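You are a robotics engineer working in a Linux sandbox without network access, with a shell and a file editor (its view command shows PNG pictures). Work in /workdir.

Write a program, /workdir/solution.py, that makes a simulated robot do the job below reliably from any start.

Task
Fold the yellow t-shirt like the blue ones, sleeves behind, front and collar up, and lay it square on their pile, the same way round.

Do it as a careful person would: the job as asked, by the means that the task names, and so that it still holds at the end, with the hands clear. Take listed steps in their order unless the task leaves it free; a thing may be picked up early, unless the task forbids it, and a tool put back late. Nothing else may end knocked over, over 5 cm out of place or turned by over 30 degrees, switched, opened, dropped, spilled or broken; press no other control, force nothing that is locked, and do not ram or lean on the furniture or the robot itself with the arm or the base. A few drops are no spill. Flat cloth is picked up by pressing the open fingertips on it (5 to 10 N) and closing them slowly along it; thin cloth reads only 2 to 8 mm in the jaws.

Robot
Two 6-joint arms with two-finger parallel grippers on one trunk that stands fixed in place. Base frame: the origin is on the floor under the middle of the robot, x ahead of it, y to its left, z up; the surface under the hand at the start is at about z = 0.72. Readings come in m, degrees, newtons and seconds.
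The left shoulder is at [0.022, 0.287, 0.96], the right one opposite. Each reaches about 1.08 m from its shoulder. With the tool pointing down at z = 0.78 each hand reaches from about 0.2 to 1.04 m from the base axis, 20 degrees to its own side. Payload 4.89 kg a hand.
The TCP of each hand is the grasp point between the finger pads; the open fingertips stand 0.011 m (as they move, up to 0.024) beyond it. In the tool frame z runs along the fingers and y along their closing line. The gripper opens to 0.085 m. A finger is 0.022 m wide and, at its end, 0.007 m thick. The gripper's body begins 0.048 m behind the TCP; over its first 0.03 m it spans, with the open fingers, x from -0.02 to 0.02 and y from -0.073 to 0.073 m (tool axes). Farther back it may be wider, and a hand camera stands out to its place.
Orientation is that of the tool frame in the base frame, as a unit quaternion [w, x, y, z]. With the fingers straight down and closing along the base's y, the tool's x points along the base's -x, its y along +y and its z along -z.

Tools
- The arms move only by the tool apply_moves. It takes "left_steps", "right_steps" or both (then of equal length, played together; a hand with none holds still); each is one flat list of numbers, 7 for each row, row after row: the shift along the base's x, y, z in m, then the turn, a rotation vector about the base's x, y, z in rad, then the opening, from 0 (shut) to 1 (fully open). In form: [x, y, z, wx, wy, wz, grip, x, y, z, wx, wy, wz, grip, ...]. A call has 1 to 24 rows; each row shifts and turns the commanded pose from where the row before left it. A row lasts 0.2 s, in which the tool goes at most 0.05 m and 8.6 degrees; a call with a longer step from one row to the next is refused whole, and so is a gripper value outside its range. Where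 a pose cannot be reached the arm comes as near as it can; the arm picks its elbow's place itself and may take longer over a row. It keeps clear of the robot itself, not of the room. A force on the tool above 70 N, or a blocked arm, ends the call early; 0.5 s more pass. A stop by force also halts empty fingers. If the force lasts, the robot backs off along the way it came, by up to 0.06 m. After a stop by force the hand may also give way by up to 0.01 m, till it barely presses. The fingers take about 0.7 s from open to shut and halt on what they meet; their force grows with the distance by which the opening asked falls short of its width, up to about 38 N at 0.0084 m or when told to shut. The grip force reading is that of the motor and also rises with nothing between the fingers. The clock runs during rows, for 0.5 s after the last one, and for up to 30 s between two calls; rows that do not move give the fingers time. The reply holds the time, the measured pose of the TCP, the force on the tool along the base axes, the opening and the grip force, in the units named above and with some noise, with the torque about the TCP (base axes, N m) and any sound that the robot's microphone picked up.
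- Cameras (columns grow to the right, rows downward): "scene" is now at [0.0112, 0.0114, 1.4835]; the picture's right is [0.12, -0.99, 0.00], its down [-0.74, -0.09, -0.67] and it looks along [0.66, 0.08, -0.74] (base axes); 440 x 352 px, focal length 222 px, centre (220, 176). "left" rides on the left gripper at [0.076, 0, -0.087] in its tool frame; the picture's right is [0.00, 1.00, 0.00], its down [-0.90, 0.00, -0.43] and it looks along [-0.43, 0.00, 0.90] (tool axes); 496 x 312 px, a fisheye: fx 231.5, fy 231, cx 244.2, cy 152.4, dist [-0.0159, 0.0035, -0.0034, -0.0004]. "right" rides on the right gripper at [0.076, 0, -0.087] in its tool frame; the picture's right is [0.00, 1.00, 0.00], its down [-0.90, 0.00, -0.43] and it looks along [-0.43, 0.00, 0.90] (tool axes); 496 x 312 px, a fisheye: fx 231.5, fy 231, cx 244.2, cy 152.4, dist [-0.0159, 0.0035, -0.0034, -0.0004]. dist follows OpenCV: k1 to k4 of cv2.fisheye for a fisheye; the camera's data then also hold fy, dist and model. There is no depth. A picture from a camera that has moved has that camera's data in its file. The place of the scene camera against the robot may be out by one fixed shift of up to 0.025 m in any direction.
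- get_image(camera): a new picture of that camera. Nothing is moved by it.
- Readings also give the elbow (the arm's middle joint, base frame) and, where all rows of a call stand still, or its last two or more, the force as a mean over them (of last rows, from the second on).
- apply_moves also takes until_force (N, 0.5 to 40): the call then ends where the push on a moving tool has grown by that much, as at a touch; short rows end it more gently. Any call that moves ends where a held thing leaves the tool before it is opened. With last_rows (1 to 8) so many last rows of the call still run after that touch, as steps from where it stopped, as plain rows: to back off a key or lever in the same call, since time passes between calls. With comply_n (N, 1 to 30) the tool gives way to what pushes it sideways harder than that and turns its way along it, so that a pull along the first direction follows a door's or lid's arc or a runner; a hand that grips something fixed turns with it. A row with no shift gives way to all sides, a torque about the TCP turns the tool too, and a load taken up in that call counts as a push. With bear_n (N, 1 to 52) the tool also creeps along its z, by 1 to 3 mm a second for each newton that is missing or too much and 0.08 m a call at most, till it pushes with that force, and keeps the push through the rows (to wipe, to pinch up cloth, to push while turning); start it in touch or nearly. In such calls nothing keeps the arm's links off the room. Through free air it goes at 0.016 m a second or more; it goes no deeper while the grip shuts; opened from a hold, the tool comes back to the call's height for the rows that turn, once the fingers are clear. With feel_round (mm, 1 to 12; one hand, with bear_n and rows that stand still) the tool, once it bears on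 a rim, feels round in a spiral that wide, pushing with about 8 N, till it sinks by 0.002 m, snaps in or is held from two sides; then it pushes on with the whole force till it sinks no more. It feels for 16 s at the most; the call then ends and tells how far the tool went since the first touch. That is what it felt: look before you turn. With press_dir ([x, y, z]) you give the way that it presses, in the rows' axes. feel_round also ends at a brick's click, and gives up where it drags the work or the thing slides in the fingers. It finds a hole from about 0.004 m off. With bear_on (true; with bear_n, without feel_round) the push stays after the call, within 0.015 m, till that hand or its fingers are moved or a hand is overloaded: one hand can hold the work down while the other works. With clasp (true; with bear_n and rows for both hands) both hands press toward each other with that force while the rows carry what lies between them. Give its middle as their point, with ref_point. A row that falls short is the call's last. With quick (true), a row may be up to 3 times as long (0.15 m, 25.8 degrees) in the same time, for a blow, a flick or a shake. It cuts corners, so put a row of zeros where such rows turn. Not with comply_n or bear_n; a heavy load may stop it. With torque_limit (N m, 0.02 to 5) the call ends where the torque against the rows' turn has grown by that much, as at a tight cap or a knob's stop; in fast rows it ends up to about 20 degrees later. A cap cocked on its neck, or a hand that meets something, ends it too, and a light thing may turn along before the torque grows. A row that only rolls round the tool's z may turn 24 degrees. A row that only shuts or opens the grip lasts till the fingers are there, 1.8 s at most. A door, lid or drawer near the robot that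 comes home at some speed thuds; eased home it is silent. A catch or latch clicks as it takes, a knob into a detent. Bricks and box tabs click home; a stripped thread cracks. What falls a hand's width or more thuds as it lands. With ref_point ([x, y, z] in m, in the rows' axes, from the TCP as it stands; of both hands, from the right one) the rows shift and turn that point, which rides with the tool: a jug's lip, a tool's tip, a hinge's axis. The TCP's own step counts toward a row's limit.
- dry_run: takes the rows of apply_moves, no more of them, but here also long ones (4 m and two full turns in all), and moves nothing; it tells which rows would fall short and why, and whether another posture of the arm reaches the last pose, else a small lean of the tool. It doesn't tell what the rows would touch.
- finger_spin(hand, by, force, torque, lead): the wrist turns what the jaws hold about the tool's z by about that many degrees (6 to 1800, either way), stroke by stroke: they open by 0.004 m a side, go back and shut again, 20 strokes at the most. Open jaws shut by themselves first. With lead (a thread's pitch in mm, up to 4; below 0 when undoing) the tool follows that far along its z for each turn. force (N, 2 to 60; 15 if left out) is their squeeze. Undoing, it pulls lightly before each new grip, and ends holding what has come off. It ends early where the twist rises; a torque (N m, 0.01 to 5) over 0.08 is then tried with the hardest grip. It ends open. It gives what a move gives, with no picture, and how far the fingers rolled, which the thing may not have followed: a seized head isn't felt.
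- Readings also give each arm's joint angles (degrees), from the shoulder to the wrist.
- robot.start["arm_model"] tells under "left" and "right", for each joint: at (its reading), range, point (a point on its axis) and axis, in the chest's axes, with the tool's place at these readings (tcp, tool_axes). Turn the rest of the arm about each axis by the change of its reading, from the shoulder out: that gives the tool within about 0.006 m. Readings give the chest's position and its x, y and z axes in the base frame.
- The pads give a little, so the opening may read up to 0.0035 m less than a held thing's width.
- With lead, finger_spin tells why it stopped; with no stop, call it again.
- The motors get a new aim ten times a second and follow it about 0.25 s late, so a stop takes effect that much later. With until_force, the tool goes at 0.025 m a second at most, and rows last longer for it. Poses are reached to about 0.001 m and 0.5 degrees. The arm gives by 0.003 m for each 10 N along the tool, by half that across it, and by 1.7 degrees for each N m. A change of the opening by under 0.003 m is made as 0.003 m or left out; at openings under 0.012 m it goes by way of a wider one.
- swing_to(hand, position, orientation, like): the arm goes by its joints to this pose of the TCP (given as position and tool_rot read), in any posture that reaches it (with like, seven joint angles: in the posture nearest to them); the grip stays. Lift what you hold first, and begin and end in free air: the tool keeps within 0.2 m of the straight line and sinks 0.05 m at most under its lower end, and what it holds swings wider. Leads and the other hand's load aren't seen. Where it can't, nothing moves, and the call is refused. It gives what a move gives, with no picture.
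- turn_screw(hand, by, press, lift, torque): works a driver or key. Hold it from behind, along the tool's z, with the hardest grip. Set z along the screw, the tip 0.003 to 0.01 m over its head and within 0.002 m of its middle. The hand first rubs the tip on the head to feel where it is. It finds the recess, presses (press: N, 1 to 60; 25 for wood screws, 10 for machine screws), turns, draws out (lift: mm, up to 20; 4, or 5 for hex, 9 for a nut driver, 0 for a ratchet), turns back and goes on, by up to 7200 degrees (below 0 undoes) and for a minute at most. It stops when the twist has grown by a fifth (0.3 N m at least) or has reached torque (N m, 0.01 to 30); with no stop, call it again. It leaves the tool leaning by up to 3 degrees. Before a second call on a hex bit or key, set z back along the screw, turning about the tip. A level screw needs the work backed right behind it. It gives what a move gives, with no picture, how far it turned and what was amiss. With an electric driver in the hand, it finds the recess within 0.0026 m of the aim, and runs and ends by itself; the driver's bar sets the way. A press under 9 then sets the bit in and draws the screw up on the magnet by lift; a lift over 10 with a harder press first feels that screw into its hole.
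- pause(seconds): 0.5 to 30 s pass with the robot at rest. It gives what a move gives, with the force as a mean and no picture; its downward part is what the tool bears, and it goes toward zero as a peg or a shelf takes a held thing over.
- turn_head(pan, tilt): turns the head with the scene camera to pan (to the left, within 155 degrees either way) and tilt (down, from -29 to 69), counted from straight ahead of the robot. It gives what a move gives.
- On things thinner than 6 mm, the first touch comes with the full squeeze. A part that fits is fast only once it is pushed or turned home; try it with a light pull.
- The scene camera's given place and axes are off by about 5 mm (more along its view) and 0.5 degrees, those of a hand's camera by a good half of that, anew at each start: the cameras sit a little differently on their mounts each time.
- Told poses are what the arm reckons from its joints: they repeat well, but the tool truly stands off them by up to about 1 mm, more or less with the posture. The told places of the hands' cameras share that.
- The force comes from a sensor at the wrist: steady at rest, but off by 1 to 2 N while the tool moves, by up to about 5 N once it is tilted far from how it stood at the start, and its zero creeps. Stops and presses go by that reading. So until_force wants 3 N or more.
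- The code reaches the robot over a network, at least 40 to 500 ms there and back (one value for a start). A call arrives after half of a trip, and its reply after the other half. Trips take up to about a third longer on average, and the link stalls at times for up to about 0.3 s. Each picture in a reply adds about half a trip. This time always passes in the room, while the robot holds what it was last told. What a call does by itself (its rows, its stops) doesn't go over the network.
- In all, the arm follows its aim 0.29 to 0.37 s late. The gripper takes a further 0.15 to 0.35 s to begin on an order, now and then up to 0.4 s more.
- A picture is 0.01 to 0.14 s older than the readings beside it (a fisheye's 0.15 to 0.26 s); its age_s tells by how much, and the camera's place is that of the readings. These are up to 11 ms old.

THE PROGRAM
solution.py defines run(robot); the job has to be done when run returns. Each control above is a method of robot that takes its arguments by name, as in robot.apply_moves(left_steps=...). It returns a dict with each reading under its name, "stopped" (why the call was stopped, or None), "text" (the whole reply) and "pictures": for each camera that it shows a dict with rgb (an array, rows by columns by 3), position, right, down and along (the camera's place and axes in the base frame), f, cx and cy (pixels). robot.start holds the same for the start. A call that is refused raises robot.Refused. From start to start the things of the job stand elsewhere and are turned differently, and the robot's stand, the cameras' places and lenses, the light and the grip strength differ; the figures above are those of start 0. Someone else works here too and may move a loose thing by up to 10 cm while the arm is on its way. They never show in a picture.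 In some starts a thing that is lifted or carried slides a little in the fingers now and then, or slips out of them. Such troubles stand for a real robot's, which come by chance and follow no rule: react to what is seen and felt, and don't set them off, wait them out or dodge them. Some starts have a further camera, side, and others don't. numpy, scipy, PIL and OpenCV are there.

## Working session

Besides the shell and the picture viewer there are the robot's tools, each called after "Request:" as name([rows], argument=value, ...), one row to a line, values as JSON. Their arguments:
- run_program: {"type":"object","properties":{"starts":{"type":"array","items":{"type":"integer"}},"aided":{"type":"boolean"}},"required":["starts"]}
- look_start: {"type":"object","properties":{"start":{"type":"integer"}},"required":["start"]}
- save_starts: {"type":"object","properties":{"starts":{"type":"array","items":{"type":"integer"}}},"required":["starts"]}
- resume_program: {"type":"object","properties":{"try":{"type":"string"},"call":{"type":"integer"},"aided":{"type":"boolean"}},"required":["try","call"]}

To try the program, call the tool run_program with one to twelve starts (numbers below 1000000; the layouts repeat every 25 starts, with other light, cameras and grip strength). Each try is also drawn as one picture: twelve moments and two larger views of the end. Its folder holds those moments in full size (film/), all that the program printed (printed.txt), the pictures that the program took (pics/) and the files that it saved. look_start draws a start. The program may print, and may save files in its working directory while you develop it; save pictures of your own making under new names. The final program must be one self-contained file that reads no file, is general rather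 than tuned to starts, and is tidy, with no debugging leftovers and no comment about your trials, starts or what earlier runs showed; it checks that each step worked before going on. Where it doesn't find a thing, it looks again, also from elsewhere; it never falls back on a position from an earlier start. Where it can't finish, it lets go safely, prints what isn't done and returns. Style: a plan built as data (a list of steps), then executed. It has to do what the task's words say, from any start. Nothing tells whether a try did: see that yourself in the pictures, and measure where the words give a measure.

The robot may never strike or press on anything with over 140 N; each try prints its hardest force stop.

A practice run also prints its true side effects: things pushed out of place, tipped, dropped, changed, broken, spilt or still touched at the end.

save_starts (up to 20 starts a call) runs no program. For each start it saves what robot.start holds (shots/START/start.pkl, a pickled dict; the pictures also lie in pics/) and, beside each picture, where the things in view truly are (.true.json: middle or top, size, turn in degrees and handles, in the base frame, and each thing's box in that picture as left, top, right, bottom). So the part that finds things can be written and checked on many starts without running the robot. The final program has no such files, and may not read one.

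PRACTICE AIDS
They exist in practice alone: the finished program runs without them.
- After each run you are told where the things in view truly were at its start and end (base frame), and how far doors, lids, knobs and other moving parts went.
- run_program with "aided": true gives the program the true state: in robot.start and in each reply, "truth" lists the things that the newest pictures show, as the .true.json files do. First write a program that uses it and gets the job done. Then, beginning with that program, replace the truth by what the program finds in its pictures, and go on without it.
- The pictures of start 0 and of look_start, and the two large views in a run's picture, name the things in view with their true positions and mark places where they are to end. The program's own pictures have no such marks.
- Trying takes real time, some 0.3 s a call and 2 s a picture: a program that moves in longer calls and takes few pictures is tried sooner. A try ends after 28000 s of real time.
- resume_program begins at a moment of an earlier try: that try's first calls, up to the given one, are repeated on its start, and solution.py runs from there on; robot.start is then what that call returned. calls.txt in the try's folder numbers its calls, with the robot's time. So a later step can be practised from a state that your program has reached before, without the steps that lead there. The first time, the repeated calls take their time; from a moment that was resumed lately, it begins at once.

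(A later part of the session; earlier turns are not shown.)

```bash
cd /workdir && wc -l src/*.py dev/*.py && cat src/a_core.py
```

```text
   520 src/a_core.py
   153 src/b_room.py
   150 src/c_sheet.py
   342 src/d_skills.py
   110 src/e_plans.py
   341 src/f_job.py
    19 src/z_run.py
   109 dev/base.py
    96 dev/exp1.py
    18 dev/exp10.py
    60 dev/exp2.py
    27 dev/exp3.py
    12 dev/exp4.py
    21 dev/exp5.py
    10 dev/exp6.py
    18 dev/exp7.py
    18 dev/exp8.py
    25 dev/exp9.py
    58 dev/expbase.py
    27 dev/hooks.py
    14 dev/lib.py
    54 dev/mock.py
    13 dev/mont.py
    14 dev/sheets.py
    10 dev/strip.py
    10 dev/t_feas.py
    22 dev/t_lay.py
    21 dev/t_layouts.py
    11 dev/t_pile.py
    10 dev/t_pile0.py
    17 dev/t_plan.py
    16 dev/t_rec.py
    18 dev/t_ridge.py
    13 dev/t_table.py
  2377 total
"""Fold the yellow t-shirt like the blue ones and lay it square on their pile.

The shirt is drawn out of its heap, laid flat face down, folded (sides, then hem), turned over,
lined up beside the pile and drawn onto it by a corner. Lengths are in metres, angles in radians.
"""
from dataclasses import dataclass, replace
from functools import lru_cache
from typing import Callable

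import cv2
import numpy as np
from scipy import ndimage
from scipy.spatial.transform import Rotation

HANDS = ("left", "right")
SIDE = {"left": 1.0, "right": -1.0}
OTHER = {"left": "right", "right": "left"}
TABLE_Z = 0.72
FULL_OPEN = 0.085


class Setback(Exception):
    """A step did not have the effect that it was meant to have."""


# ---------------------------------------------------------------- plane geometry

def norm(v):
    return np.sqrt((np.asarray(v) ** 2).sum(-1))


def unit(v):
    return np.asarray(v, float) / np.maximum(norm(v), 1e-9)[..., None]


def dot(a, b):
    return (a * b).sum(-1)


def heading(angle):
    return np.stack([np.cos(angle), np.sin(angle)], -1)


def bearing(v):
    return np.arctan2(v[..., 1], v[..., 0])


def left_of(v):
    return np.stack([-v[..., 1], v[..., 0]], -1)


def wrap(angle, period=2 * np.pi):
    return (angle + period / 2) % period - period / 2


def over(value, limit):
    return np.maximum(value - limit, 0)


def at(xy, height):
    """Points so high over the table."""
    xy = np.asarray(xy, float)
    return np.concatenate([xy, np.broadcast_to(TABLE_Z + np.asarray(height)[..., None], xy[..., :1].shape)], -1)


@dataclass
class Frame:
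    """Places on a shirt: x runs to the left of `ahead`, which points to the collar, and y runs against it."""
    origin: np.ndarray
    ahead: np.ndarray

    def place(self, x, y):
        return self.origin + np.asarray(x)[..., None] * left_of(self.ahead) - np.asarray(y)[..., None] * self.ahead

    def local(self, xy):
        return dot(xy - self.origin, left_of(self.ahead)), dot(self.origin - xy, self.ahead)


@dataclass
class Box(Frame):
    """A folded shirt, with the origin in its middle."""
    width: float
    length: float
    height: float = 0.0

    def distance(self, xy):
        """How far points lie outside the box; negative inside."""
        x, y = self.local(xy)
        a, b = np.abs(x) - self.width / 2, np.abs(y) - self.length / 2
        return np.hypot(over(a, 0), over(b, 0)) + np.minimum(np.maximum(a, b), 0)

    def fold_corner(self, side):
        return self.place(side * self.width / 2, self.length / 2)


# ---------------------------------------------------------------- kinematics

SHUT_TIPS = 0.0248
UPPER_ARM, FOREARM, WRIST_SIDE, WRIST_OUT, HAND_LENGTH = 0.425, 0.392, 0.134, 0.0997, 0.2422 + SHUT_TIPS
BASE = {hand: np.array([0.06, 0.42 * SIDE[hand], 0.96]) for hand in HANDS}
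LONGEST, SHORTEST = UPPER_ARM + FOREARM - 0.022, 0.20
ROLL_RANGE = 2.8
POINTING_DOWN = Rotation.from_quat([0, 1, 0, 0])
UPRIGHT = np.zeros(2)
LEANS = np.radians(np.concatenate([np.arange(0, 60, 0.75), -np.arange(0.75, 30, 0.75)]))


@dataclass
class Pose:
    """`position` is where the fingertips meet when shut. At yaw 0 the hand's camera looks ahead;
    `tilt` is the level vector that the fingers lean towards."""
    position: np.ndarray
    yaw: float
    tilt: np.ndarray
    opening: float

    def rotation(self):
        lean = Rotation.from_rotvec([self.tilt[1], -self.tilt[0], 0])
        return lean * Rotation.from_rotvec([0, 0, self.yaw]) * POINTING_DOWN

    def towards(self, other, share):
        return Pose(*(a + share * (b - a) for a, b in zip(vars(self).values(), vars(other).values())))


def finger_axis(tilt):
    angle = norm(tilt)[..., None]
    return np.concatenate([np.sin(angle) * unit(tilt), -np.cos(angle)], -1)


def tips_short(opening):
    """How far open fingertips stay behind the place where they meet; the fingers swing on an arc."""
    return 0.057 * (0.997 - np.sqrt(1 - (opening / 0.114 - 0.087) ** 2))


def radius(hand, xy):
    return norm(xy[..., :2] - BASE[hand][:2])


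def outward(hand, xy):
    return unit(xy[..., :2] - BASE[hand][:2])


def arm_plane(hand, wrist):
    """The level axes along and across the plane in which the arm bends."""
    swing = SIDE[hand] * np.arcsin(np.minimum(WRIST_SIDE / radius(hand, wrist), 1.0))
    along = heading(bearing(outward(hand, wrist)) + swing)
    return at(along, -TABLE_Z), at(left_of(along), -TABLE_Z)


def strain(hand, position, tilt):
    """By how much the arm is too short or too long for these poses."""
    axis = finger_axis(tilt)
    wrist = position - HAND_LENGTH * axis
    along, across = arm_plane(hand, wrist)
    end = wrist - WRIST_OUT * unit(np.cross(axis, across)) - BASE[hand]
    length = np.hypot(dot(end, along), end[..., 2])
    return over(length, LONGEST) + over(SHORTEST, length)


@lru_cache(None)
def lean_table(centimetres):
    radii = np.arange(0.16, 1.25, 0.01)
    points = at(BASE["left"][:2] + np.outer(radii, [1, 0]), centimetres / 100)
    fits = strain("left", points[:, None], np.outer(LEANS, [1, 0])) == 0
    return radii, np.where(fits.any(-1), LEANS[fits.argmax(-1)], 2.0)


def lean_needed(hand, xy, height=0.0):
    """The least lean of the fingers, away from the arm's base, that reaches these points; 2 if none does."""
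    return np.interp(radius(hand, xy), *lean_table(round(height * 100)))


def effort(hand, xy, height=0.0):
    """How awkward it is for the hand to work at these points."""
    lean = np.abs(lean_needed(hand, xy, height))
    return lean + 20 * over(lean, 0.55 + height) + 20 * over(0.39, radius(hand, xy))


def pair_effort(spots, height=0.0):
    """How awkward it is for both hands to work at once; the farther out, the less their line may be askew."""
    line, middle = spots["left"] - spots["right"], (spots["left"] + spots["right"]) / 2
    skew = np.abs(wrap(bearing(line) - bearing(outward("right", middle) - outward("left", middle))))
    reach = np.maximum(radius("left", middle), radius("right", middle)) + 0.15 * height
    limit = np.interp(reach, [0.72, 0.86, 1.0], [1.6, 1.0, 0.55]) + 3 * np.minimum(norm(line) - 0.135, 0.13)
    return sum(effort(hand, spots[hand], height) for hand in HANDS) + 0.1 * skew + 5 * over(skew, limit)


def mid_yaw(hand, xy):
    return bearing(outward(hand, xy)) + SIDE[hand] * 0.2


def easy_yaw(hand, xy, closing, turn=0.0):
    """The yaw that closes the fingers along a direction, with the camera away from the other arm
    and room in the wrist for a coming turn."""
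    liked = mid_yaw(hand, xy) + SIDE[hand] * min(0.7, over(ROLL_RANGE - np.pi / 2, abs(turn) / 2)) - turn / 2
    return liked + wrap(bearing(closing) + np.pi / 2 - liked, np.pi)


def within_reach(hand, pose):
    """The nearest pose that the arm can take: leaning more, or rolled less."""
    tilts = pose.tilt + LEANS[:, None] * outward(hand, pose.position)
    middle = mid_yaw(hand, pose.position)
    return replace(pose, tilt=tilts[strain(hand, pose.position, tilts).argmin()],
                   yaw=np.clip(pose.yaw, middle - ROLL_RANGE, middle + ROLL_RANGE))


def arm_links(hand, position, axis):
    """The arm up to the gripper as (end, end, radius) capsules, with the elbow up."""
    base, up = BASE[hand], np.array([0.0, 0.0, 1.0])
    wrist = position - HAND_LENGTH * axis
    along, across = arm_plane(hand, wrist)
    inward = -SIDE[hand] * across
    corner = wrist - WRIST_OUT * unit(np.cross(axis, across))
    forearm_end = corner - WRIST_SIDE * inward
    x, z = dot(forearm_end - base, along)[..., None], forearm_end[..., 2:] - base[2]
    span = np.hypot(x, z)
    rise = np.arctan2(z, x) + np.arccos(np.minimum(1, (UPPER_ARM ** 2 + span ** 2 - FOREARM ** 2) / (2 * UPPER_ARM * span)))
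    elbow = base + UPPER_ARM * (np.cos(rise) * along + np.sin(rise) * up)
    return [(base - 0.17 * up, base, 0.08), (base, base + 0.15 * inward, 0.08),
            (base + 0.138 * inward, elbow + 0.138 * inward, 0.065), (elbow + 0.14 * inward, elbow, 0.08),
            (elbow, forearm_end, 0.055), (forearm_end, corner, 0.06), (corner, wrist, 0.06),
            (wrist - 0.02 * axis, position - 0.115 * axis, 0.055)]


def arm_outline(reading, hand):
    """The whole arm, with its gripper and camera, as capsules."""
    w, x, y, z = reading[hand + "_tool_rot"]
    ex, ey, ez = Rotation.from_quat([x, y, z, w]).as_matrix().T
    tcp, gap = np.array(reading[hand + "_position"]), reading[hand + "_opening"] / 2 + 0.005
    return arm_links(hand, tcp + SHUT_TIPS * ez, ez) + [
        (tcp - 0.07 * ez - 0.045 * ey, tcp - 0.07 * ez + 0.045 * ey, 0.04),
        (tcp - 0.1 * ez, tcp - 0.095 * ez + 0.076 * ex, 0.03),
        *((tcp - 0.05 * ez + side * ey, tcp + 0.012 * ez + side * ey, 0.018) for side in (-gap, gap))]


def arm_gap(positions, tilts):
    """The air between the two arms; both arguments map the hands to arrays of poses."""
    beads, sizes = [], []
    for hand in HANDS:
        position, axis = positions[hand], finger_axis(tilts[hand])
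        parts = arm_links(hand, position, axis)[2:] + [(position - 0.115 * axis, position - 0.075 * axis, 0.075)]
        counts = (7, 3, 7, 3, 3, 3, 2)
        beads.append(np.stack([a + share * (b - a) for (a, b, _), count in zip(parts, counts)
                               for share in np.linspace(0, 1, count)], -2).astype(np.float32))
        sizes = np.repeat([part[2] for part in parts], counts)
    return (norm(beads[0][..., None, :] - beads[1][..., None, :, :]) - sizes[:, None] - sizes).min((-1, -2))


def gap_along(track):
    """The air between the arms for each pair of poses in these lists."""
    return arm_gap(*({hand: np.array([getattr(pose, field) for pose in track[hand]]) for hand in HANDS}
                     for field in ("position", "tilt")))


def splay_needed(spots, height):
    """How far the hands must lean away from each other to work at these spots; 1 if they cannot."""
    splay = np.ones(spots["left"].shape[:-1])
    for trial in (0.0, 0.12, 0.24, 0.36):
        undecided = splay == 1
        xy = {hand: spots[hand][undecided] for hand in HANDS}
        tilts = {}
        for hand in HANDS:
            tilt, out = trial * unit(xy[OTHER[hand]] - xy[hand]), outward(hand, xy[hand])
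            lean = np.minimum(lean_needed(hand, xy[hand], height), 1.0)
            tilts[hand] = tilt + (over(lean, dot(tilt, out)) * (lean > 0))[..., None] * out
        splay[undecided] = np.where(arm_gap({hand: at(xy[hand], height) for hand in HANDS}, tilts) > 0.018, trial, 1)
    return splay


# ---------------------------------------------------------------- motion

FREE_STEP = 0.085


class Arms:
    """Moves the two hands through waypoints and keeps the newest readings.

    A waypoint maps hands to the Pose fields that change; "step" in it sets the length of its rows."""

    def __init__(self, robot):
        self.robot, self.reading = robot, robot.start
        self.pose = {}
        for hand in HANDS:
            width = self.reading[hand + "_opening"]
            self.pose[hand] = self.measured(hand, 0.0 if width < 0.015 else min(width, FULL_OPEN))

    def rotation(self, hand):
        w, x, y, z = self.reading[hand + "_tool_rot"]
        return Rotation.from_quat([x, y, z, w])

    def position(self, hand):
        return self.reading[hand + "_position"] + self.rotation(hand).apply([0, 0, SHUT_TIPS])

    def measured(self, hand, opening):
        axis = self.rotation(hand).apply([0, 0, 1])
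        pose = Pose(self.position(hand), 0.0, unit(axis[:2]) * np.arccos(np.clip(-axis[2], -1, 1)), opening)
        yaw, middle = -(pose.rotation().inv() * self.rotation(hand)).as_rotvec()[2], mid_yaw(hand, pose.position)
        return replace(pose, yaw=middle + wrap(yaw - middle))

    def holds(self, hand):
        return self.pose[hand].opening == 0 and self.reading[hand + "_opening"] > 0.0008

    def track(self, waypoints, step):
        """The poses of both hands, row by row, and the last ones as they were asked for."""
        track, now = {hand: [] for hand in HANDS}, self.pose
        for point in waypoints:
            goal = {hand: replace(now[hand], **point.get(hand, {})) for hand in HANDS}
            count = 1
            for hand in HANDS:
                a, b = within_reach(hand, now[hand]), within_reach(hand, goal[hand])
                turn = np.hypot(b.yaw - a.yaw, norm(b.tilt - a.tilt)) / (0.28 if step > 0.05 else 0.13)
                count = max(count, int(np.ceil(max(norm(b.position - a.position) / point.get("step", step), turn))))
            for hand in HANDS:
                track[hand] += [within_reach(hand, now[hand].towards(goal[hand], (i + 1) / count)) for i in range(count)]
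            now = goal
        return track, now

    def move(self, *waypoints, step=0.045, **options):
        track, goal = self.track(waypoints, step)
        hands = [hand for hand in HANDS if any(hand in point for point in waypoints)]
        try:
            stopped = self.play({hand: track[hand] for hand in hands}, step > 0.05, options)
        except self.robot.Refused as refusal:
            stopped, options = str(refusal), {}
        lost = []
        for hand in hands:
            if norm(self.position(hand) - goal[hand].position) < 0.012:
                self.pose[hand] = replace(goal[hand], position=self.position(hand)) if stopped else goal[hand]
            else:
                self.pose[hand] = self.measured(hand, goal[hand].opening if "until_force" in options else
                                                min(self.reading[hand + "_opening"], FULL_OPEN))
                lost.append(hand)
        if lost and not (stopped and "until_force" in options):
            raise Setback(f"the {lost[0]} hand did not get where it was sent")
        return stopped

    def play(self, track, quick, options):
        longest, widest = (0.14, 0.42) if quick else (0.049, 0.147)
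        last = {hand: (np.array(self.reading[hand + "_position"]), self.rotation(hand)) for hand in track}
        rows = {hand: [] for hand in track}
        for poses in zip(*track.values()):
            steps = {}
            for hand, pose in zip(track, poses):
                tcp, rotation = pose.position - SHUT_TIPS * finger_axis(pose.tilt), pose.rotation()
                steps[hand] = (tcp - last[hand][0], (rotation * last[hand][1].inv()).as_rotvec(), pose.opening)
                last[hand] = (tcp, rotation)
            parts = max(int(max(norm(s) / longest, norm(t) / widest)) + 1 for s, t, _ in steps.values())
            for hand, (shift, turn, opening) in steps.items():
                rows[hand] += [[*shift / parts, *turn / parts, np.clip(opening / FULL_OPEN, 0, 1)]] * parts
        if quick:
            options = dict(options, quick=True)
        for first in range(0, len(next(iter(rows.values()))), 24):
            steps = {hand + "_steps": [float(v) for row in rows[hand][first:first + 24] for v in row] for hand in rows}
            self.reading = self.robot.apply_moves(**steps, **options)
            if self.reading["stopped"]:
                break
        return self.reading["stopped"]

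    def swing(self, now, goals):
        """Waypoints to these poses on arcs round the arms' bases."""
        def between(hand, share):
            a, b = now[hand].position, goals[hand].position
            angle = (1 - share) * bearing(outward(hand, a)) + share * bearing(outward(hand, b))
            pose = now[hand].towards(goals[hand], share)
            pose.position[:2] = BASE[hand][:2] + ((1 - share) * radius(hand, a) + share * radius(hand, b)) * heading(angle)
            return vars(pose)
        count = 1 + int(max(norm(outward(hand, now[hand].position) - outward(hand, pose.position))
                            for hand, pose in goals.items()) / 0.6)
        return [{hand: between(hand, (i + 1) / count) for hand in goals} for i in range(count)]

    def travel(self, goals, before=(), after=()):
        """Take the hands through the air to these poses, by a route on which the arms do not meet."""
        now = self.track(before, FREE_STEP)[1]
        aside = {hand: resting_pose(hand, goals.get(hand, now[hand]).position) for hand in HANDS}
        routes = [[goals], *([{hand: goals[hand]} for hand in order if hand in goals] for order in (HANDS, HANDS[::-1])),
                  *([{hand: aside[hand]}, {**now, **goals}] for hand in goals), [aside, {**now, **goals}]]
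        tried = []
        for route in routes:
            waypoints, poses = list(before), now
            for stage in route:
                waypoints += self.swing(poses, stage)
                poses = {**poses, **stage}
            gaps = gap_along(self.track(waypoints, FREE_STEP)[0])
            tried.append((gaps.min(), waypoints))
            if gaps.min() >= min(0.015, gaps[0], gaps[-1]) - 0.002:
                break
        self.move(*max(tried, key=lambda trial: trial[0])[1], *after, step=FREE_STEP)


def resting_pose(hand, work):
    """A pose high up on the hand's own side of the place of work."""
    way = SIDE[hand] * max(SIDE[hand] * bearing(outward(hand, work)) + 0.7, 0.0)
    return Pose(at(BASE[hand][:2] + 0.48 * heading(way), 0.34), way, UPRIGHT, FULL_OPEN)


# ---------------------------------------------------------------- cameras

OWN_FINGERS = np.array([(25, 312), (60, 228), (108, 226), (130, 188), (165, 179), (176, 212), (160, 275),
                        (328, 275), (311, 212), (322, 179), (358, 188), (380, 226), (428, 228), (465, 312)])


def project(picture, points):
    """Pixel columns and rows of points given in the base frame."""
    d = points - np.asarray(picture["position"])
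    x, y, z = (d @ np.asarray(picture[axis]) for axis in ("right", "down", "along"))
    if picture.get("model") == "fisheye":
        off = np.hypot(x, y) + 1e-9
        angle = np.arctan2(off, z)
        scale = angle * np.polyval([*picture["dist"][::-1], 1.0], np.minimum(angle, 1.4) ** 2) / off
    else:
        scale = 1 / np.maximum(z, 1e-3)
    return picture["cx"] + picture["f"] * x * scale, picture["cy"] + picture.get("fy", picture["f"]) * y * scale


def rays(picture, u, v):
    """Unit directions in the base frame through these pixels."""
    x, y = (u - picture["cx"]) / picture["f"], (v - picture["cy"]) / picture.get("fy", picture["f"])
    z = np.ones_like(x)
    if picture.get("model") == "fisheye":
        off = np.hypot(x, y) + 1e-9
        z = off / np.tan(off / np.polyval([*picture["dist"][::-1], 1.0], off ** 2))
    return unit(np.stack([x, y, z], -1) @ np.array([picture["right"], picture["down"], picture["along"]]))


def unobstructed(picture, camera, reading):
    """The pixels that show the room rather than the robot or the lens's rim."""
    height, width = picture["rgb"].shape[:2]
    u, v = np.meshgrid(np.arange(1.5, width, 4), np.arange(1.5, height, 4))
    sight = rays(picture, u, v)
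    parts = [part for hand in HANDS for part in arm_outline(reading, hand)[:5 if hand == camera else None]]
    parts += [(np.array([x, -0.55, 0.78]), np.array([x, 0.55, 0.78]), 0.05) for x in (0.02, 0.1, 0.17)]
    clear = np.ones(u.shape, bool)
    for a, b, size in parts:
        beads = a - picture["position"] + np.linspace(0, 1, 2 + int(2 * norm(b - a) / size))[:, None] * (b - a)
        clear &= (sight @ beads.T < np.sqrt(np.maximum(norm(beads) ** 2 - size ** 2, 1e-4))).all(-1)
    if camera in HANDS:
        clear &= np.hypot(u - picture["cx"], v - picture["cy"]) < 242
    clear = cv2.resize(clear.astype(np.uint8), (width, height), interpolation=cv2.INTER_NEAREST)
    if camera in HANDS:
        cv2.fillPoly(clear, [OWN_FINGERS], 0)
    return cv2.erode(clear, np.ones((5, 5), np.uint8), borderValue=0)


@dataclass
class Grid:
    """A square map of the table's plane; its rows run against `ahead`, its columns to the right of it."""
    centre: np.ndarray
    half: float
    cell: float
    ahead: tuple = (1.0, 0.0)

    def __post_init__(self):
        self.size = int(round(2 * self.half / self.cell))
        self.axes = np.stack([-left_of(np.asarray(self.ahead)), -np.asarray(self.ahead)])
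        self.xy = self.place(np.stack(np.meshgrid(np.arange(self.size), np.arange(self.size)), -1))

    def place(self, pixels):
        return self.centre[:2] + (pixels - (self.size - 1) / 2) * self.cell @ self.axes

    def pixel(self, xy):
        return (xy - self.centre[:2]) @ self.axes.T / self.cell + (self.size - 1) / 2

    def sample(self, image, xy):
        pixels = self.pixel(np.asarray(xy))
        return ndimage.map_coordinates(image, [pixels[..., 1].ravel(), pixels[..., 0].ravel()], output=float,
                                       order=1, mode="nearest").reshape(pixels.shape[:-1])


class View:
    """A picture, and which part of it the robot leaves free."""

    def __init__(self, picture, camera, reading):
        self.picture, self.camera = picture, camera
        self.clear = unobstructed(picture, camera, reading)

    def flattened(self, grid, height):
        """The picture as seen from straight above, for things at this height: colours and validity."""
        u, v = (a.astype(np.float32) for a in project(self.picture, at(grid.xy, height)))
        return (cv2.remap(self.picture["rgb"], u, v, cv2.INTER_CUBIC).astype(np.float32),
                cv2.remap(self.clear, u, v, cv2.INTER_NEAREST) > 0)

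    def sharpness(self, xy):
        """Pixels per metre of table, along the worse direction."""
        eye = np.asarray(self.picture["position"])
        height = eye[2] - TABLE_Z
        return self.picture["f"] * height / (norm(xy - eye[:2]) ** 2 + height ** 2)


def yellowness(rgb):
    r, g, b = np.moveaxis(rgb.astype(np.float32), -1, 0)
    return 2 * (np.minimum(r, g) - b) / (r + g + 20) * (g > 0.66 * r) * (g < 1.2 * r)


def blueness(rgb):
    r, _, b = np.moveaxis(rgb.astype(np.float32), -1, 0)
    return 2 * (b - r) / (r + b + 20)


def largest_blob(mask):
    count, labels, stats, _ = cv2.connectedComponentsWithStats(mask.astype(np.uint8))
    return labels == 1 + stats[1:, cv2.CC_STAT_AREA].argmax() if count > 1 else np.zeros(mask.shape, bool)


def opened(mask, cells):
    disc = cv2.getStructuringElement(cv2.MORPH_ELLIPSE, (cells, cells))
    return cv2.morphologyEx(mask.astype(np.uint8), cv2.MORPH_OPEN, disc) > 0


def blurred(image, cells):
    return cv2.GaussianBlur(image.astype(np.float32), (0, 0), cells)


def dark_lines(rgb, inside):
    """Seams and creases on a map, as complex numbers: their strength, and twice the bearing of their normal."""
    shade = np.log(over(rgb[..., :2].sum(-1), 0) + 10)
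    shade = blurred(shade * inside, 1.3) / (blurred(inside, 1.3) + 1e-4)
    uu, vv, uv = (cv2.Sobel(shade, cv2.CV_32F, du, dv) / 4 for du, dv in ((2, 0), (0, 2), (1, 1)))
    return (vv - uu + 2j * uv) * (uu + vv > 0) * ndimage.binary_erosion(inside)
```

```bash
cd /workdir && cat src/b_room.py src/c_sheet.py
```

```text
# ---------------------------------------------------------------- finding the table

@dataclass
class Table:
    """A rectangle: `inward` points away from the robot; the limits are along it and along its left."""
    inward: np.ndarray
    near: float
    far: float
    right: float
    left: float

    def margin(self, xy):
        """How far points lie inside the table's edge."""
        a, b = dot(xy, self.inward), dot(xy, left_of(self.inward))
        return np.minimum(np.minimum(a - self.near, self.far - a), np.minimum(b - self.right, self.left - b))


def extra_blue(rgb, valid):
    """Blueness over that of the grey surroundings, which takes out the camera's colour cast."""
    blue = blueness(rgb)
    return (blue - np.median(blue[valid])) * valid if valid.any() else np.zeros_like(blue)


def find_yellow(views):
    """Where the largest yellow thing lies, roughly; None if there is none."""
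    grid = Grid(np.array([0.55, 0.0]), 1.1, 0.008)
    votes, seen = np.zeros((2, grid.size, grid.size))
    for view in views:
        rgb, valid = view.flattened(grid, 0.02)
        votes += valid & (yellowness(rgb) > 0.4)
        seen += valid
    blob = largest_blob(opened((votes >= 0.6 * np.maximum(seen, 1)) & (norm(grid.xy) < 1.25), 3))
    return grid.xy[blob].mean(0) if blob.sum() * grid.cell ** 2 > 0.004 else None


def find_table(views, inside):
    """The table's edges are the straight lines round a point on it that all views put in the same place."""
    grid = Grid(inside, 1.2, 0.005)
    slopes = []
    for view in views:
        rgb, valid = view.flattened(grid, 0.0)
        things = opened((yellowness(rgb) > 0.4) | (extra_blue(rgb, valid & (norm(grid.xy - inside) < 0.4)) > 0.12), 3)
        things |= valid & (blueness(rgb) > np.median(blueness(rgb)[valid]) + 0.2) if valid.any() else False
        valid = ndimage.binary_erosion(valid, iterations=4) & ~ndimage.binary_dilation(things, iterations=8)
        shade = np.log(cv2.GaussianBlur(rgb, (0, 0), 1.2) + 10)
        shade = shade + 3 * (shade - shade.mean(-1, keepdims=True))
        gradient = np.stack([cv2.Sobel(shade, cv2.CV_32F, 1, 0), cv2.Sobel(shade, cv2.CV_32F, 0, 1)], -1)
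        gradient = gradient @ grid.axes.astype(np.float32)
        gradient /= np.sqrt((gradient ** 2).sum((2, 3), keepdims=True)) + 0.25
        slopes.append((gradient[..., 0] * valid[..., None], gradient[..., 1] * valid[..., None], valid.astype(np.float32)))

    def evidence(normal, offsets, spread):
        xy = inside + offsets[:, None, None] * normal + spread[:, None] * left_of(normal)
        u, v = np.moveaxis(grid.pixel(xy).astype(np.float32), -1, 0)
        total, weight = np.zeros(len(offsets)), np.full(len(offsets), 0.3 * len(spread))
        for layers in slopes:
            gx, gy, valid = (cv2.remap(layer, u, v, cv2.INTER_LINEAR) for layer in layers)
            count = valid.sum(1)
            total += np.sqrt(count * norm((gx * normal[0] + gy * normal[1]).sum(1)))
            weight += count
        return (total / weight) ** 2

    def first_line(normal, spread):
        offsets = np.arange(0.2, 1.1, 0.005)
        strength = evidence(normal, offsets, spread)
        peaks = (strength == ndimage.maximum_filter1d(strength, 7)) & (strength > max(0.1, 0.55 * strength.max()))
        return offsets[peaks.argmax()] if peaks.any() else None

    offsets, spread = np.arange(0.05, 0.45, 0.005), np.arange(-0.6, 0.6, 0.01)
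    angles = bearing(inside) + np.radians(np.arange(-50, 50, 0.7))
    strength = np.array([evidence(-heading(angle), offsets, spread) for angle in angles])
    i, j = np.unravel_index(strength.argmax(), strength.shape)
    if strength[i, j] < 0.1:
        return None
    inward, near = heading(angles[i]), offsets[j]
    depth = np.arange(0.02 - near, 0.6 - near, 0.01)
    far = first_line(inward, spread)
    left, right = first_line(left_of(inward), -depth), first_line(-left_of(inward), depth)
    a, b = inside @ inward, inside @ left_of(inward)
    return Table(inward, a - near, a + (far or 0.6 - near), b - (right or 0.55), b + (left or 0.55))


# ---------------------------------------------------------------- finding the pile

def find_blue(views, table):
    """Where the largest blue thing on the table lies, roughly; None if there is none."""
    grid = Grid(np.array([0.55, 0.0]), 1.2, 0.008)
    on_table = table.margin(grid.xy) > 0.02
    votes, seen = np.zeros((2, grid.size, grid.size))
    for view in views:
        rgb, valid = view.flattened(grid, 0.03)
        votes += extra_blue(rgb, valid & on_table) > 0.15
        seen += valid
    blob = largest_blob(opened(votes >= 0.6 * np.maximum(seen, 1), 5))
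    return grid.xy[blob].mean(0) if blob.sum() * grid.cell ** 2 > 0.008 else None


def fit_box(grid, mask, ahead):
    """The rectangle along the straight parts of a blob's four edges, facing about `ahead`."""
    points = grid.xy[mask]
    angle = np.radians(cv2.minAreaRect((points * 1000).astype(np.float32))[2])
    frame = Frame(points.mean(0), heading(bearing(ahead) + wrap(angle - bearing(ahead), np.pi / 2)))
    stations, steps = np.linspace(-0.065, 0.065, 14), np.arange(0, 0.3, 0.001)

    def edge(way):
        probes = frame.origin + stations[:, None, None] * left_of(way) + steps[:, None] * way
        return grid.sample(mask, probes).sum(1) * 0.001

    def slant(reach):
        return np.median((reach[7:] - reach[:7]) / (stations[7] - stations[0]))

    def edges():
        return [edge(heading(bearing(frame.ahead) + quarter * np.pi / 2)) for quarter in range(4)]

    frame.ahead = heading(bearing(frame.ahead) - np.mean([slant(reach) for reach in edges()]))
    top, left, bottom, right = (np.median(reach) for reach in edges())
    return Box(frame.place((left - right) / 2, (bottom - top) / 2), frame.ahead, left + right, top + bottom)


def pile_height(views, centre):
    """The height at which two views of the pile's top agree best."""
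    grid = Grid(centre, 0.17, 0.002)

    def agreement(height):
        (a, seen_a), (b, seen_b) = (view.flattened(grid, height) for view in views)
        a, b = (blurred(np.log(over(rgb[..., 0], 0) + 10), 1) for rgb in (a, b))
        both = ndimage.binary_erosion(seen_a & seen_b, iterations=8)
        a, b = (np.tanh(30 * (shade - blurred(shade, 3)))[both] for shade in (a, b))
        return a @ b / np.sqrt((a @ a) * (b @ b) + 1e-9)

    return max(np.arange(0.015, 0.1, 0.003), key=agreement)


def measure_pile(view, centre, height, table):
    """The top shirt of the pile, whose collar is its end with the most dark lines; None unless it is all in view."""
    grid = Grid(centre, 0.26, 0.002)
    (rgb, valid), (foot, _) = view.flattened(grid, height), view.flattened(grid, 0.3 * height)
    bare = valid & (table.margin(grid.xy) > 0.02) & (norm(grid.xy - centre) > 0.16) & (yellowness(rgb) < 0.3)
    if bare.sum() < 500:
        return None
    blue, low_blue = (blurred(blueness(colours * 150 / np.median(rgb[bare], 0)), 1) for colours in (rgb, foot))
    level = max(0.5 * np.percentile(blue[norm(grid.xy - centre) < 0.1], 75), 0.08)
    mask = ndimage.binary_fill_holes(largest_blob(opened((blue > level) & (low_blue > level) & valid, 5)))
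    if mask.sum() * grid.cell ** 2 < 0.02 or not valid[ndimage.binary_dilation(mask, iterations=2)].all():
        return None
    box = fit_box(grid, mask, table.inward)
    box = box if box.length > box.width else fit_box(grid, mask, left_of(box.ahead))
    x, y = np.meshgrid(np.linspace(-0.05, 0.05, 30), np.linspace(0.03, 0.085, 20))
    lines = np.abs(dark_lines(rgb, mask))
    ends = [grid.sample(lines, box.place(x, sign * y)).mean() for sign in (-1, 1)]
    return replace(box, ahead=box.ahead * np.sign(ends[0] - ends[1]), height=height)


# ---------------------------------------------------------------- the shirt as seen from above

class Sheet:
    """A map of the yellow shirt, put together from several views."""

    def __init__(self, views, centre, table, height=0.004):
        self.grid = grid = Grid(np.asarray(centre, float), 0.44, 0.002)
        margin = table.margin(grid.xy)
        self.rgb, self.lines, total = 0, 0, np.zeros(margin.shape)
        for view in views:
            rgb, valid = view.flattened(grid, height)
            yellow = yellowness(rgb)
            bare = valid & (margin > 0.02) & (yellow < 0.3)
            if bare.sum() > 500:
                fade = np.minimum(cv2.distanceTransform(valid.astype(np.uint8), cv2.DIST_L2, 3) / 8, 1)
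                weight = fade ** 4 * (view.sharpness(grid.xy) / 400) ** 10
                rgb *= 150 / np.median(rgb[bare][::7], 0)
                self.rgb += weight[..., None] * rgb
                self.lines += weight * dark_lines(rgb, ndimage.binary_erosion(valid & (yellowness(rgb) > 0.4)))
                total += weight
        if not total.any():
            raise Setback("the table is not in sight")
        self.rgb, self.lines = self.rgb / (total[..., None] + 1e-30), self.lines / (total + 1e-30)
        yellow = (blurred(yellowness(self.rgb), 0.8) > 0.42) & (margin > -0.04)
        self.mask = ndimage.binary_fill_holes(largest_blob(opened(yellow, 3)))
        self.points = grid.xy[self.mask]
        self.area = len(self.points) * grid.cell ** 2
        if self.area < 0.004:
            raise Setback("the yellow shirt is not in sight")
        self.centre = self.points.mean(0)
        contour = max(cv2.findContours(self.mask.astype(np.uint8), cv2.RETR_EXTERNAL, cv2.CHAIN_APPROX_NONE)[0], key=len)
        self.outline = grid.place(contour[:, 0].astype(float))
        unknown = ndimage.binary_dilation(total == 0, iterations=3, border_value=1)
        self.hidden = self.outline[grid.sample(unknown, self.outline) > 0]

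    def inward(self, tip):
        """The direction from a point of the outline into the cloth."""
        return unit(self.points[norm(self.points - tip) < 0.04].mean(0) - tip)

    def cover(self, xy):
        """The share of these points that lie on the shirt."""
        return self.grid.sample(self.mask, xy).mean()

    def extent(self, start, way, breadth=0.006):
        """How far the shirt reaches from a point along a direction."""
        offsets = self.points - start
        return np.max((offsets @ way)[np.abs(offsets @ left_of(way)) < breadth], initial=0.0)

    def creases(self, xy):
        """The share of these points that lie on a crease."""
        return (self.grid.sample(np.abs(self.lines), xy) > 0.014).mean()


# ---------------------------------------------------------------- recognising parts of the shirt

LENGTH, HALF_WIDTH, SHOULDER = 0.43, 0.159, (0.125, 0.041)
SLEEVE = np.array([(0.137, 0.045), (0.248, 0.108), (0.203, 0.188), (0.162, 0.176)])
NECK, HEM = np.array([0.0, 0.03]), np.array([0.0, LENGTH])


class Stroke:
    """A line of the shirt's pattern: a "seam", an "edge" with the cloth on its right, or a "rim", which is either."""

    def __init__(self, kind, weight, corners, side=1):
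        corners = (np.array(corners) * [side, 1])[::side]
        run = np.concatenate([[0], np.cumsum(norm(np.diff(corners, axis=0)))])
        stations = np.linspace(0, run[-1], min(int(run[-1] / 0.009), 16) + 2)
        points = np.stack([np.interp(stations, run, values) for values in corners.T], -1)
        self.kind, self.weight = kind, weight
        self.points, self.normals = (points[1:] + points[:-1]) / 2, unit(np.diff(points, axis=0)) @ [[0, -1], [1, 0]]


def both_sides(name, kind, weight, corners):
    return {(name, side): Stroke(kind, weight, corners, side) for side in (1, -1)}


def across(kind, weight, corners):
    return Stroke(kind, weight, [(-x, y) for x, y in corners[:0:-1]] + corners)


COLLAR = {"collar": across("rim", 0.15, [(0, 0.012), (0.025, 0.009), (0.046, 0.001)]),
          "back neck": across("seam", 0.2, [(0, 0.025), (0.025, 0.021), (0.042, 0.013)]),
          "front neck": across("seam", 0.2, [(0, 0.074), (0.02, 0.07), (0.037, 0.058), (0.05, 0.038), (0.057, 0.016)])}
YOKE = {**COLLAR,
        **both_sides("shoulder", "rim", 0.175, [(0.056, 0.006), (0.137, 0.045)]),
        **both_sides("armhole", "seam", 0.15, [(0.134, 0.052), (0.128, 0.08), (0.130, 0.11), (0.14, 0.145)])}
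NECKLINE = {**COLLAR, **both_sides("shoulder", "rim", 0.125, [(0.054, 0.004), (0.08, 0.017)])}
TAIL = {"hem": across("edge", 0.25, [(0, LENGTH), (-0.15, LENGTH)]),
        "stitch": across("seam", 0.3, [(0, LENGTH - 0.015), (0.15, LENGTH - 0.015)]),
        **both_sides("flank", "edge", 0.225, [(HALF_WIDTH, LENGTH - 0.15), (HALF_WIDTH, LENGTH - 0.01)])}


@dataclass
class Match(Frame):
    """Where a pattern fits, how well, and how well each of its strokes does."""
    score: float
    strokes: dict


class Tracer:
    """Finds patterns among the edges and seams of a sheet."""
    TURNS, PAD = 24, 112

    def __init__(self, sheet):
        rows, columns = np.nonzero(sheet.mask)
        window = np.s_[max(rows.min() - 8, 0):rows.max() + 8, max(columns.min() - 8, 0):columns.max() + 8]
        self.grid, self.corner = sheet.grid, np.array([window[1].start, window[0].start]) - self.PAD
        soft, lines = blurred(sheet.mask[window], 2.0), sheet.lines[window].astype(np.complex64)
        slope = (cv2.Sobel(soft, cv2.CV_32F, 0, 1) + 1j * cv2.Sobel(soft, cv2.CV_32F, 1, 0)) / 1.55
        strength = np.abs(lines) + 1e-9
        edges, seams = [], []
        for turn in np.exp(-2j * np.pi * np.arange(self.TURNS) / self.TURNS).astype(np.complex64):
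            edges.append(np.abs(slope) * over((slope * turn).real / (np.abs(slope) + 1e-9), 0) ** 8)
            along = (lines * turn * turn).real / strength
            seams.append(1.6 * blurred(np.minimum(strength / 0.011, 1) * along * along * along, 1.2))
        self.maps = {kind: np.pad(np.minimum(layers, 1), ((0, 0), (self.PAD,) * 2, (self.PAD,) * 2))
                     for kind, layers in (("edge", edges), ("seam", seams), ("rim", np.maximum(edges, seams)))}

    def layout(self, stroke, pivot, angle):
        """The layer of the maps and the offset in cells for each point of a stroke, turned about a pivot."""
        frame = Frame(np.zeros(2), heading(angle))
        layers = np.round(bearing(frame.place(*stroke.normals.T)) / (2 * np.pi) * self.TURNS).astype(int) % self.TURNS
        return layers, frame.place(*(stroke.points - pivot).T) @ self.grid.axes.T / self.grid.cell

    def find(self, pattern, pivot, ahead=None, slack=0.35):
        """The best fit of a pattern, whose strokes may each give a little; with `ahead`, only of about that bearing."""
        angles = np.radians(np.arange(0, 360, 5)) if ahead is None else bearing(ahead) + np.arange(-slack, slack, 0.06)
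        coarse = {kind: np.ascontiguousarray(maps[:, ::2, ::2]) for kind, maps in self.maps.items()}
        pad = self.PAD // 2
        height, width = np.array(coarse["edge"].shape[1:]) - 2 * pad
        fits = []
        for angle in angles:
            scores = {}
            for name, stroke in pattern.items():
                layers, offsets = self.layout(stroke, pivot, angle)
                total = np.zeros((height, width), np.float32)
                for layer, (u, v) in zip(layers, np.round(offsets / 2).astype(int) + pad):
                    total += coarse[stroke.kind][layer, v:v + height, u:u + width]
                scores[name] = total / len(layers)
            rigid = sum(stroke.weight * scores[name] for name, stroke in pattern.items())
            scores = {name: cv2.dilate(score, None) for name, score in scores.items()}
            supple = sum(stroke.weight * scores[name] for name, stroke in pattern.items())
            v, u = np.unravel_index((supple + 0.5 * rigid).argmax(), rigid.shape)
            fits.append((supple[v, u] + 0.5 * rigid[v, u], supple[v, u], angle, np.array([u, v]),
                         {name: score[v, u] for name, score in scores.items()}))
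        _, score, angle, cell, strokes = max(fits, key=lambda fit: fit[0])
        spot = Frame(self.grid.place(2.0 * (cell + pad) + self.corner), heading(angle))
        return Match(spot.place(*-pivot), spot.ahead, score, strokes)
```

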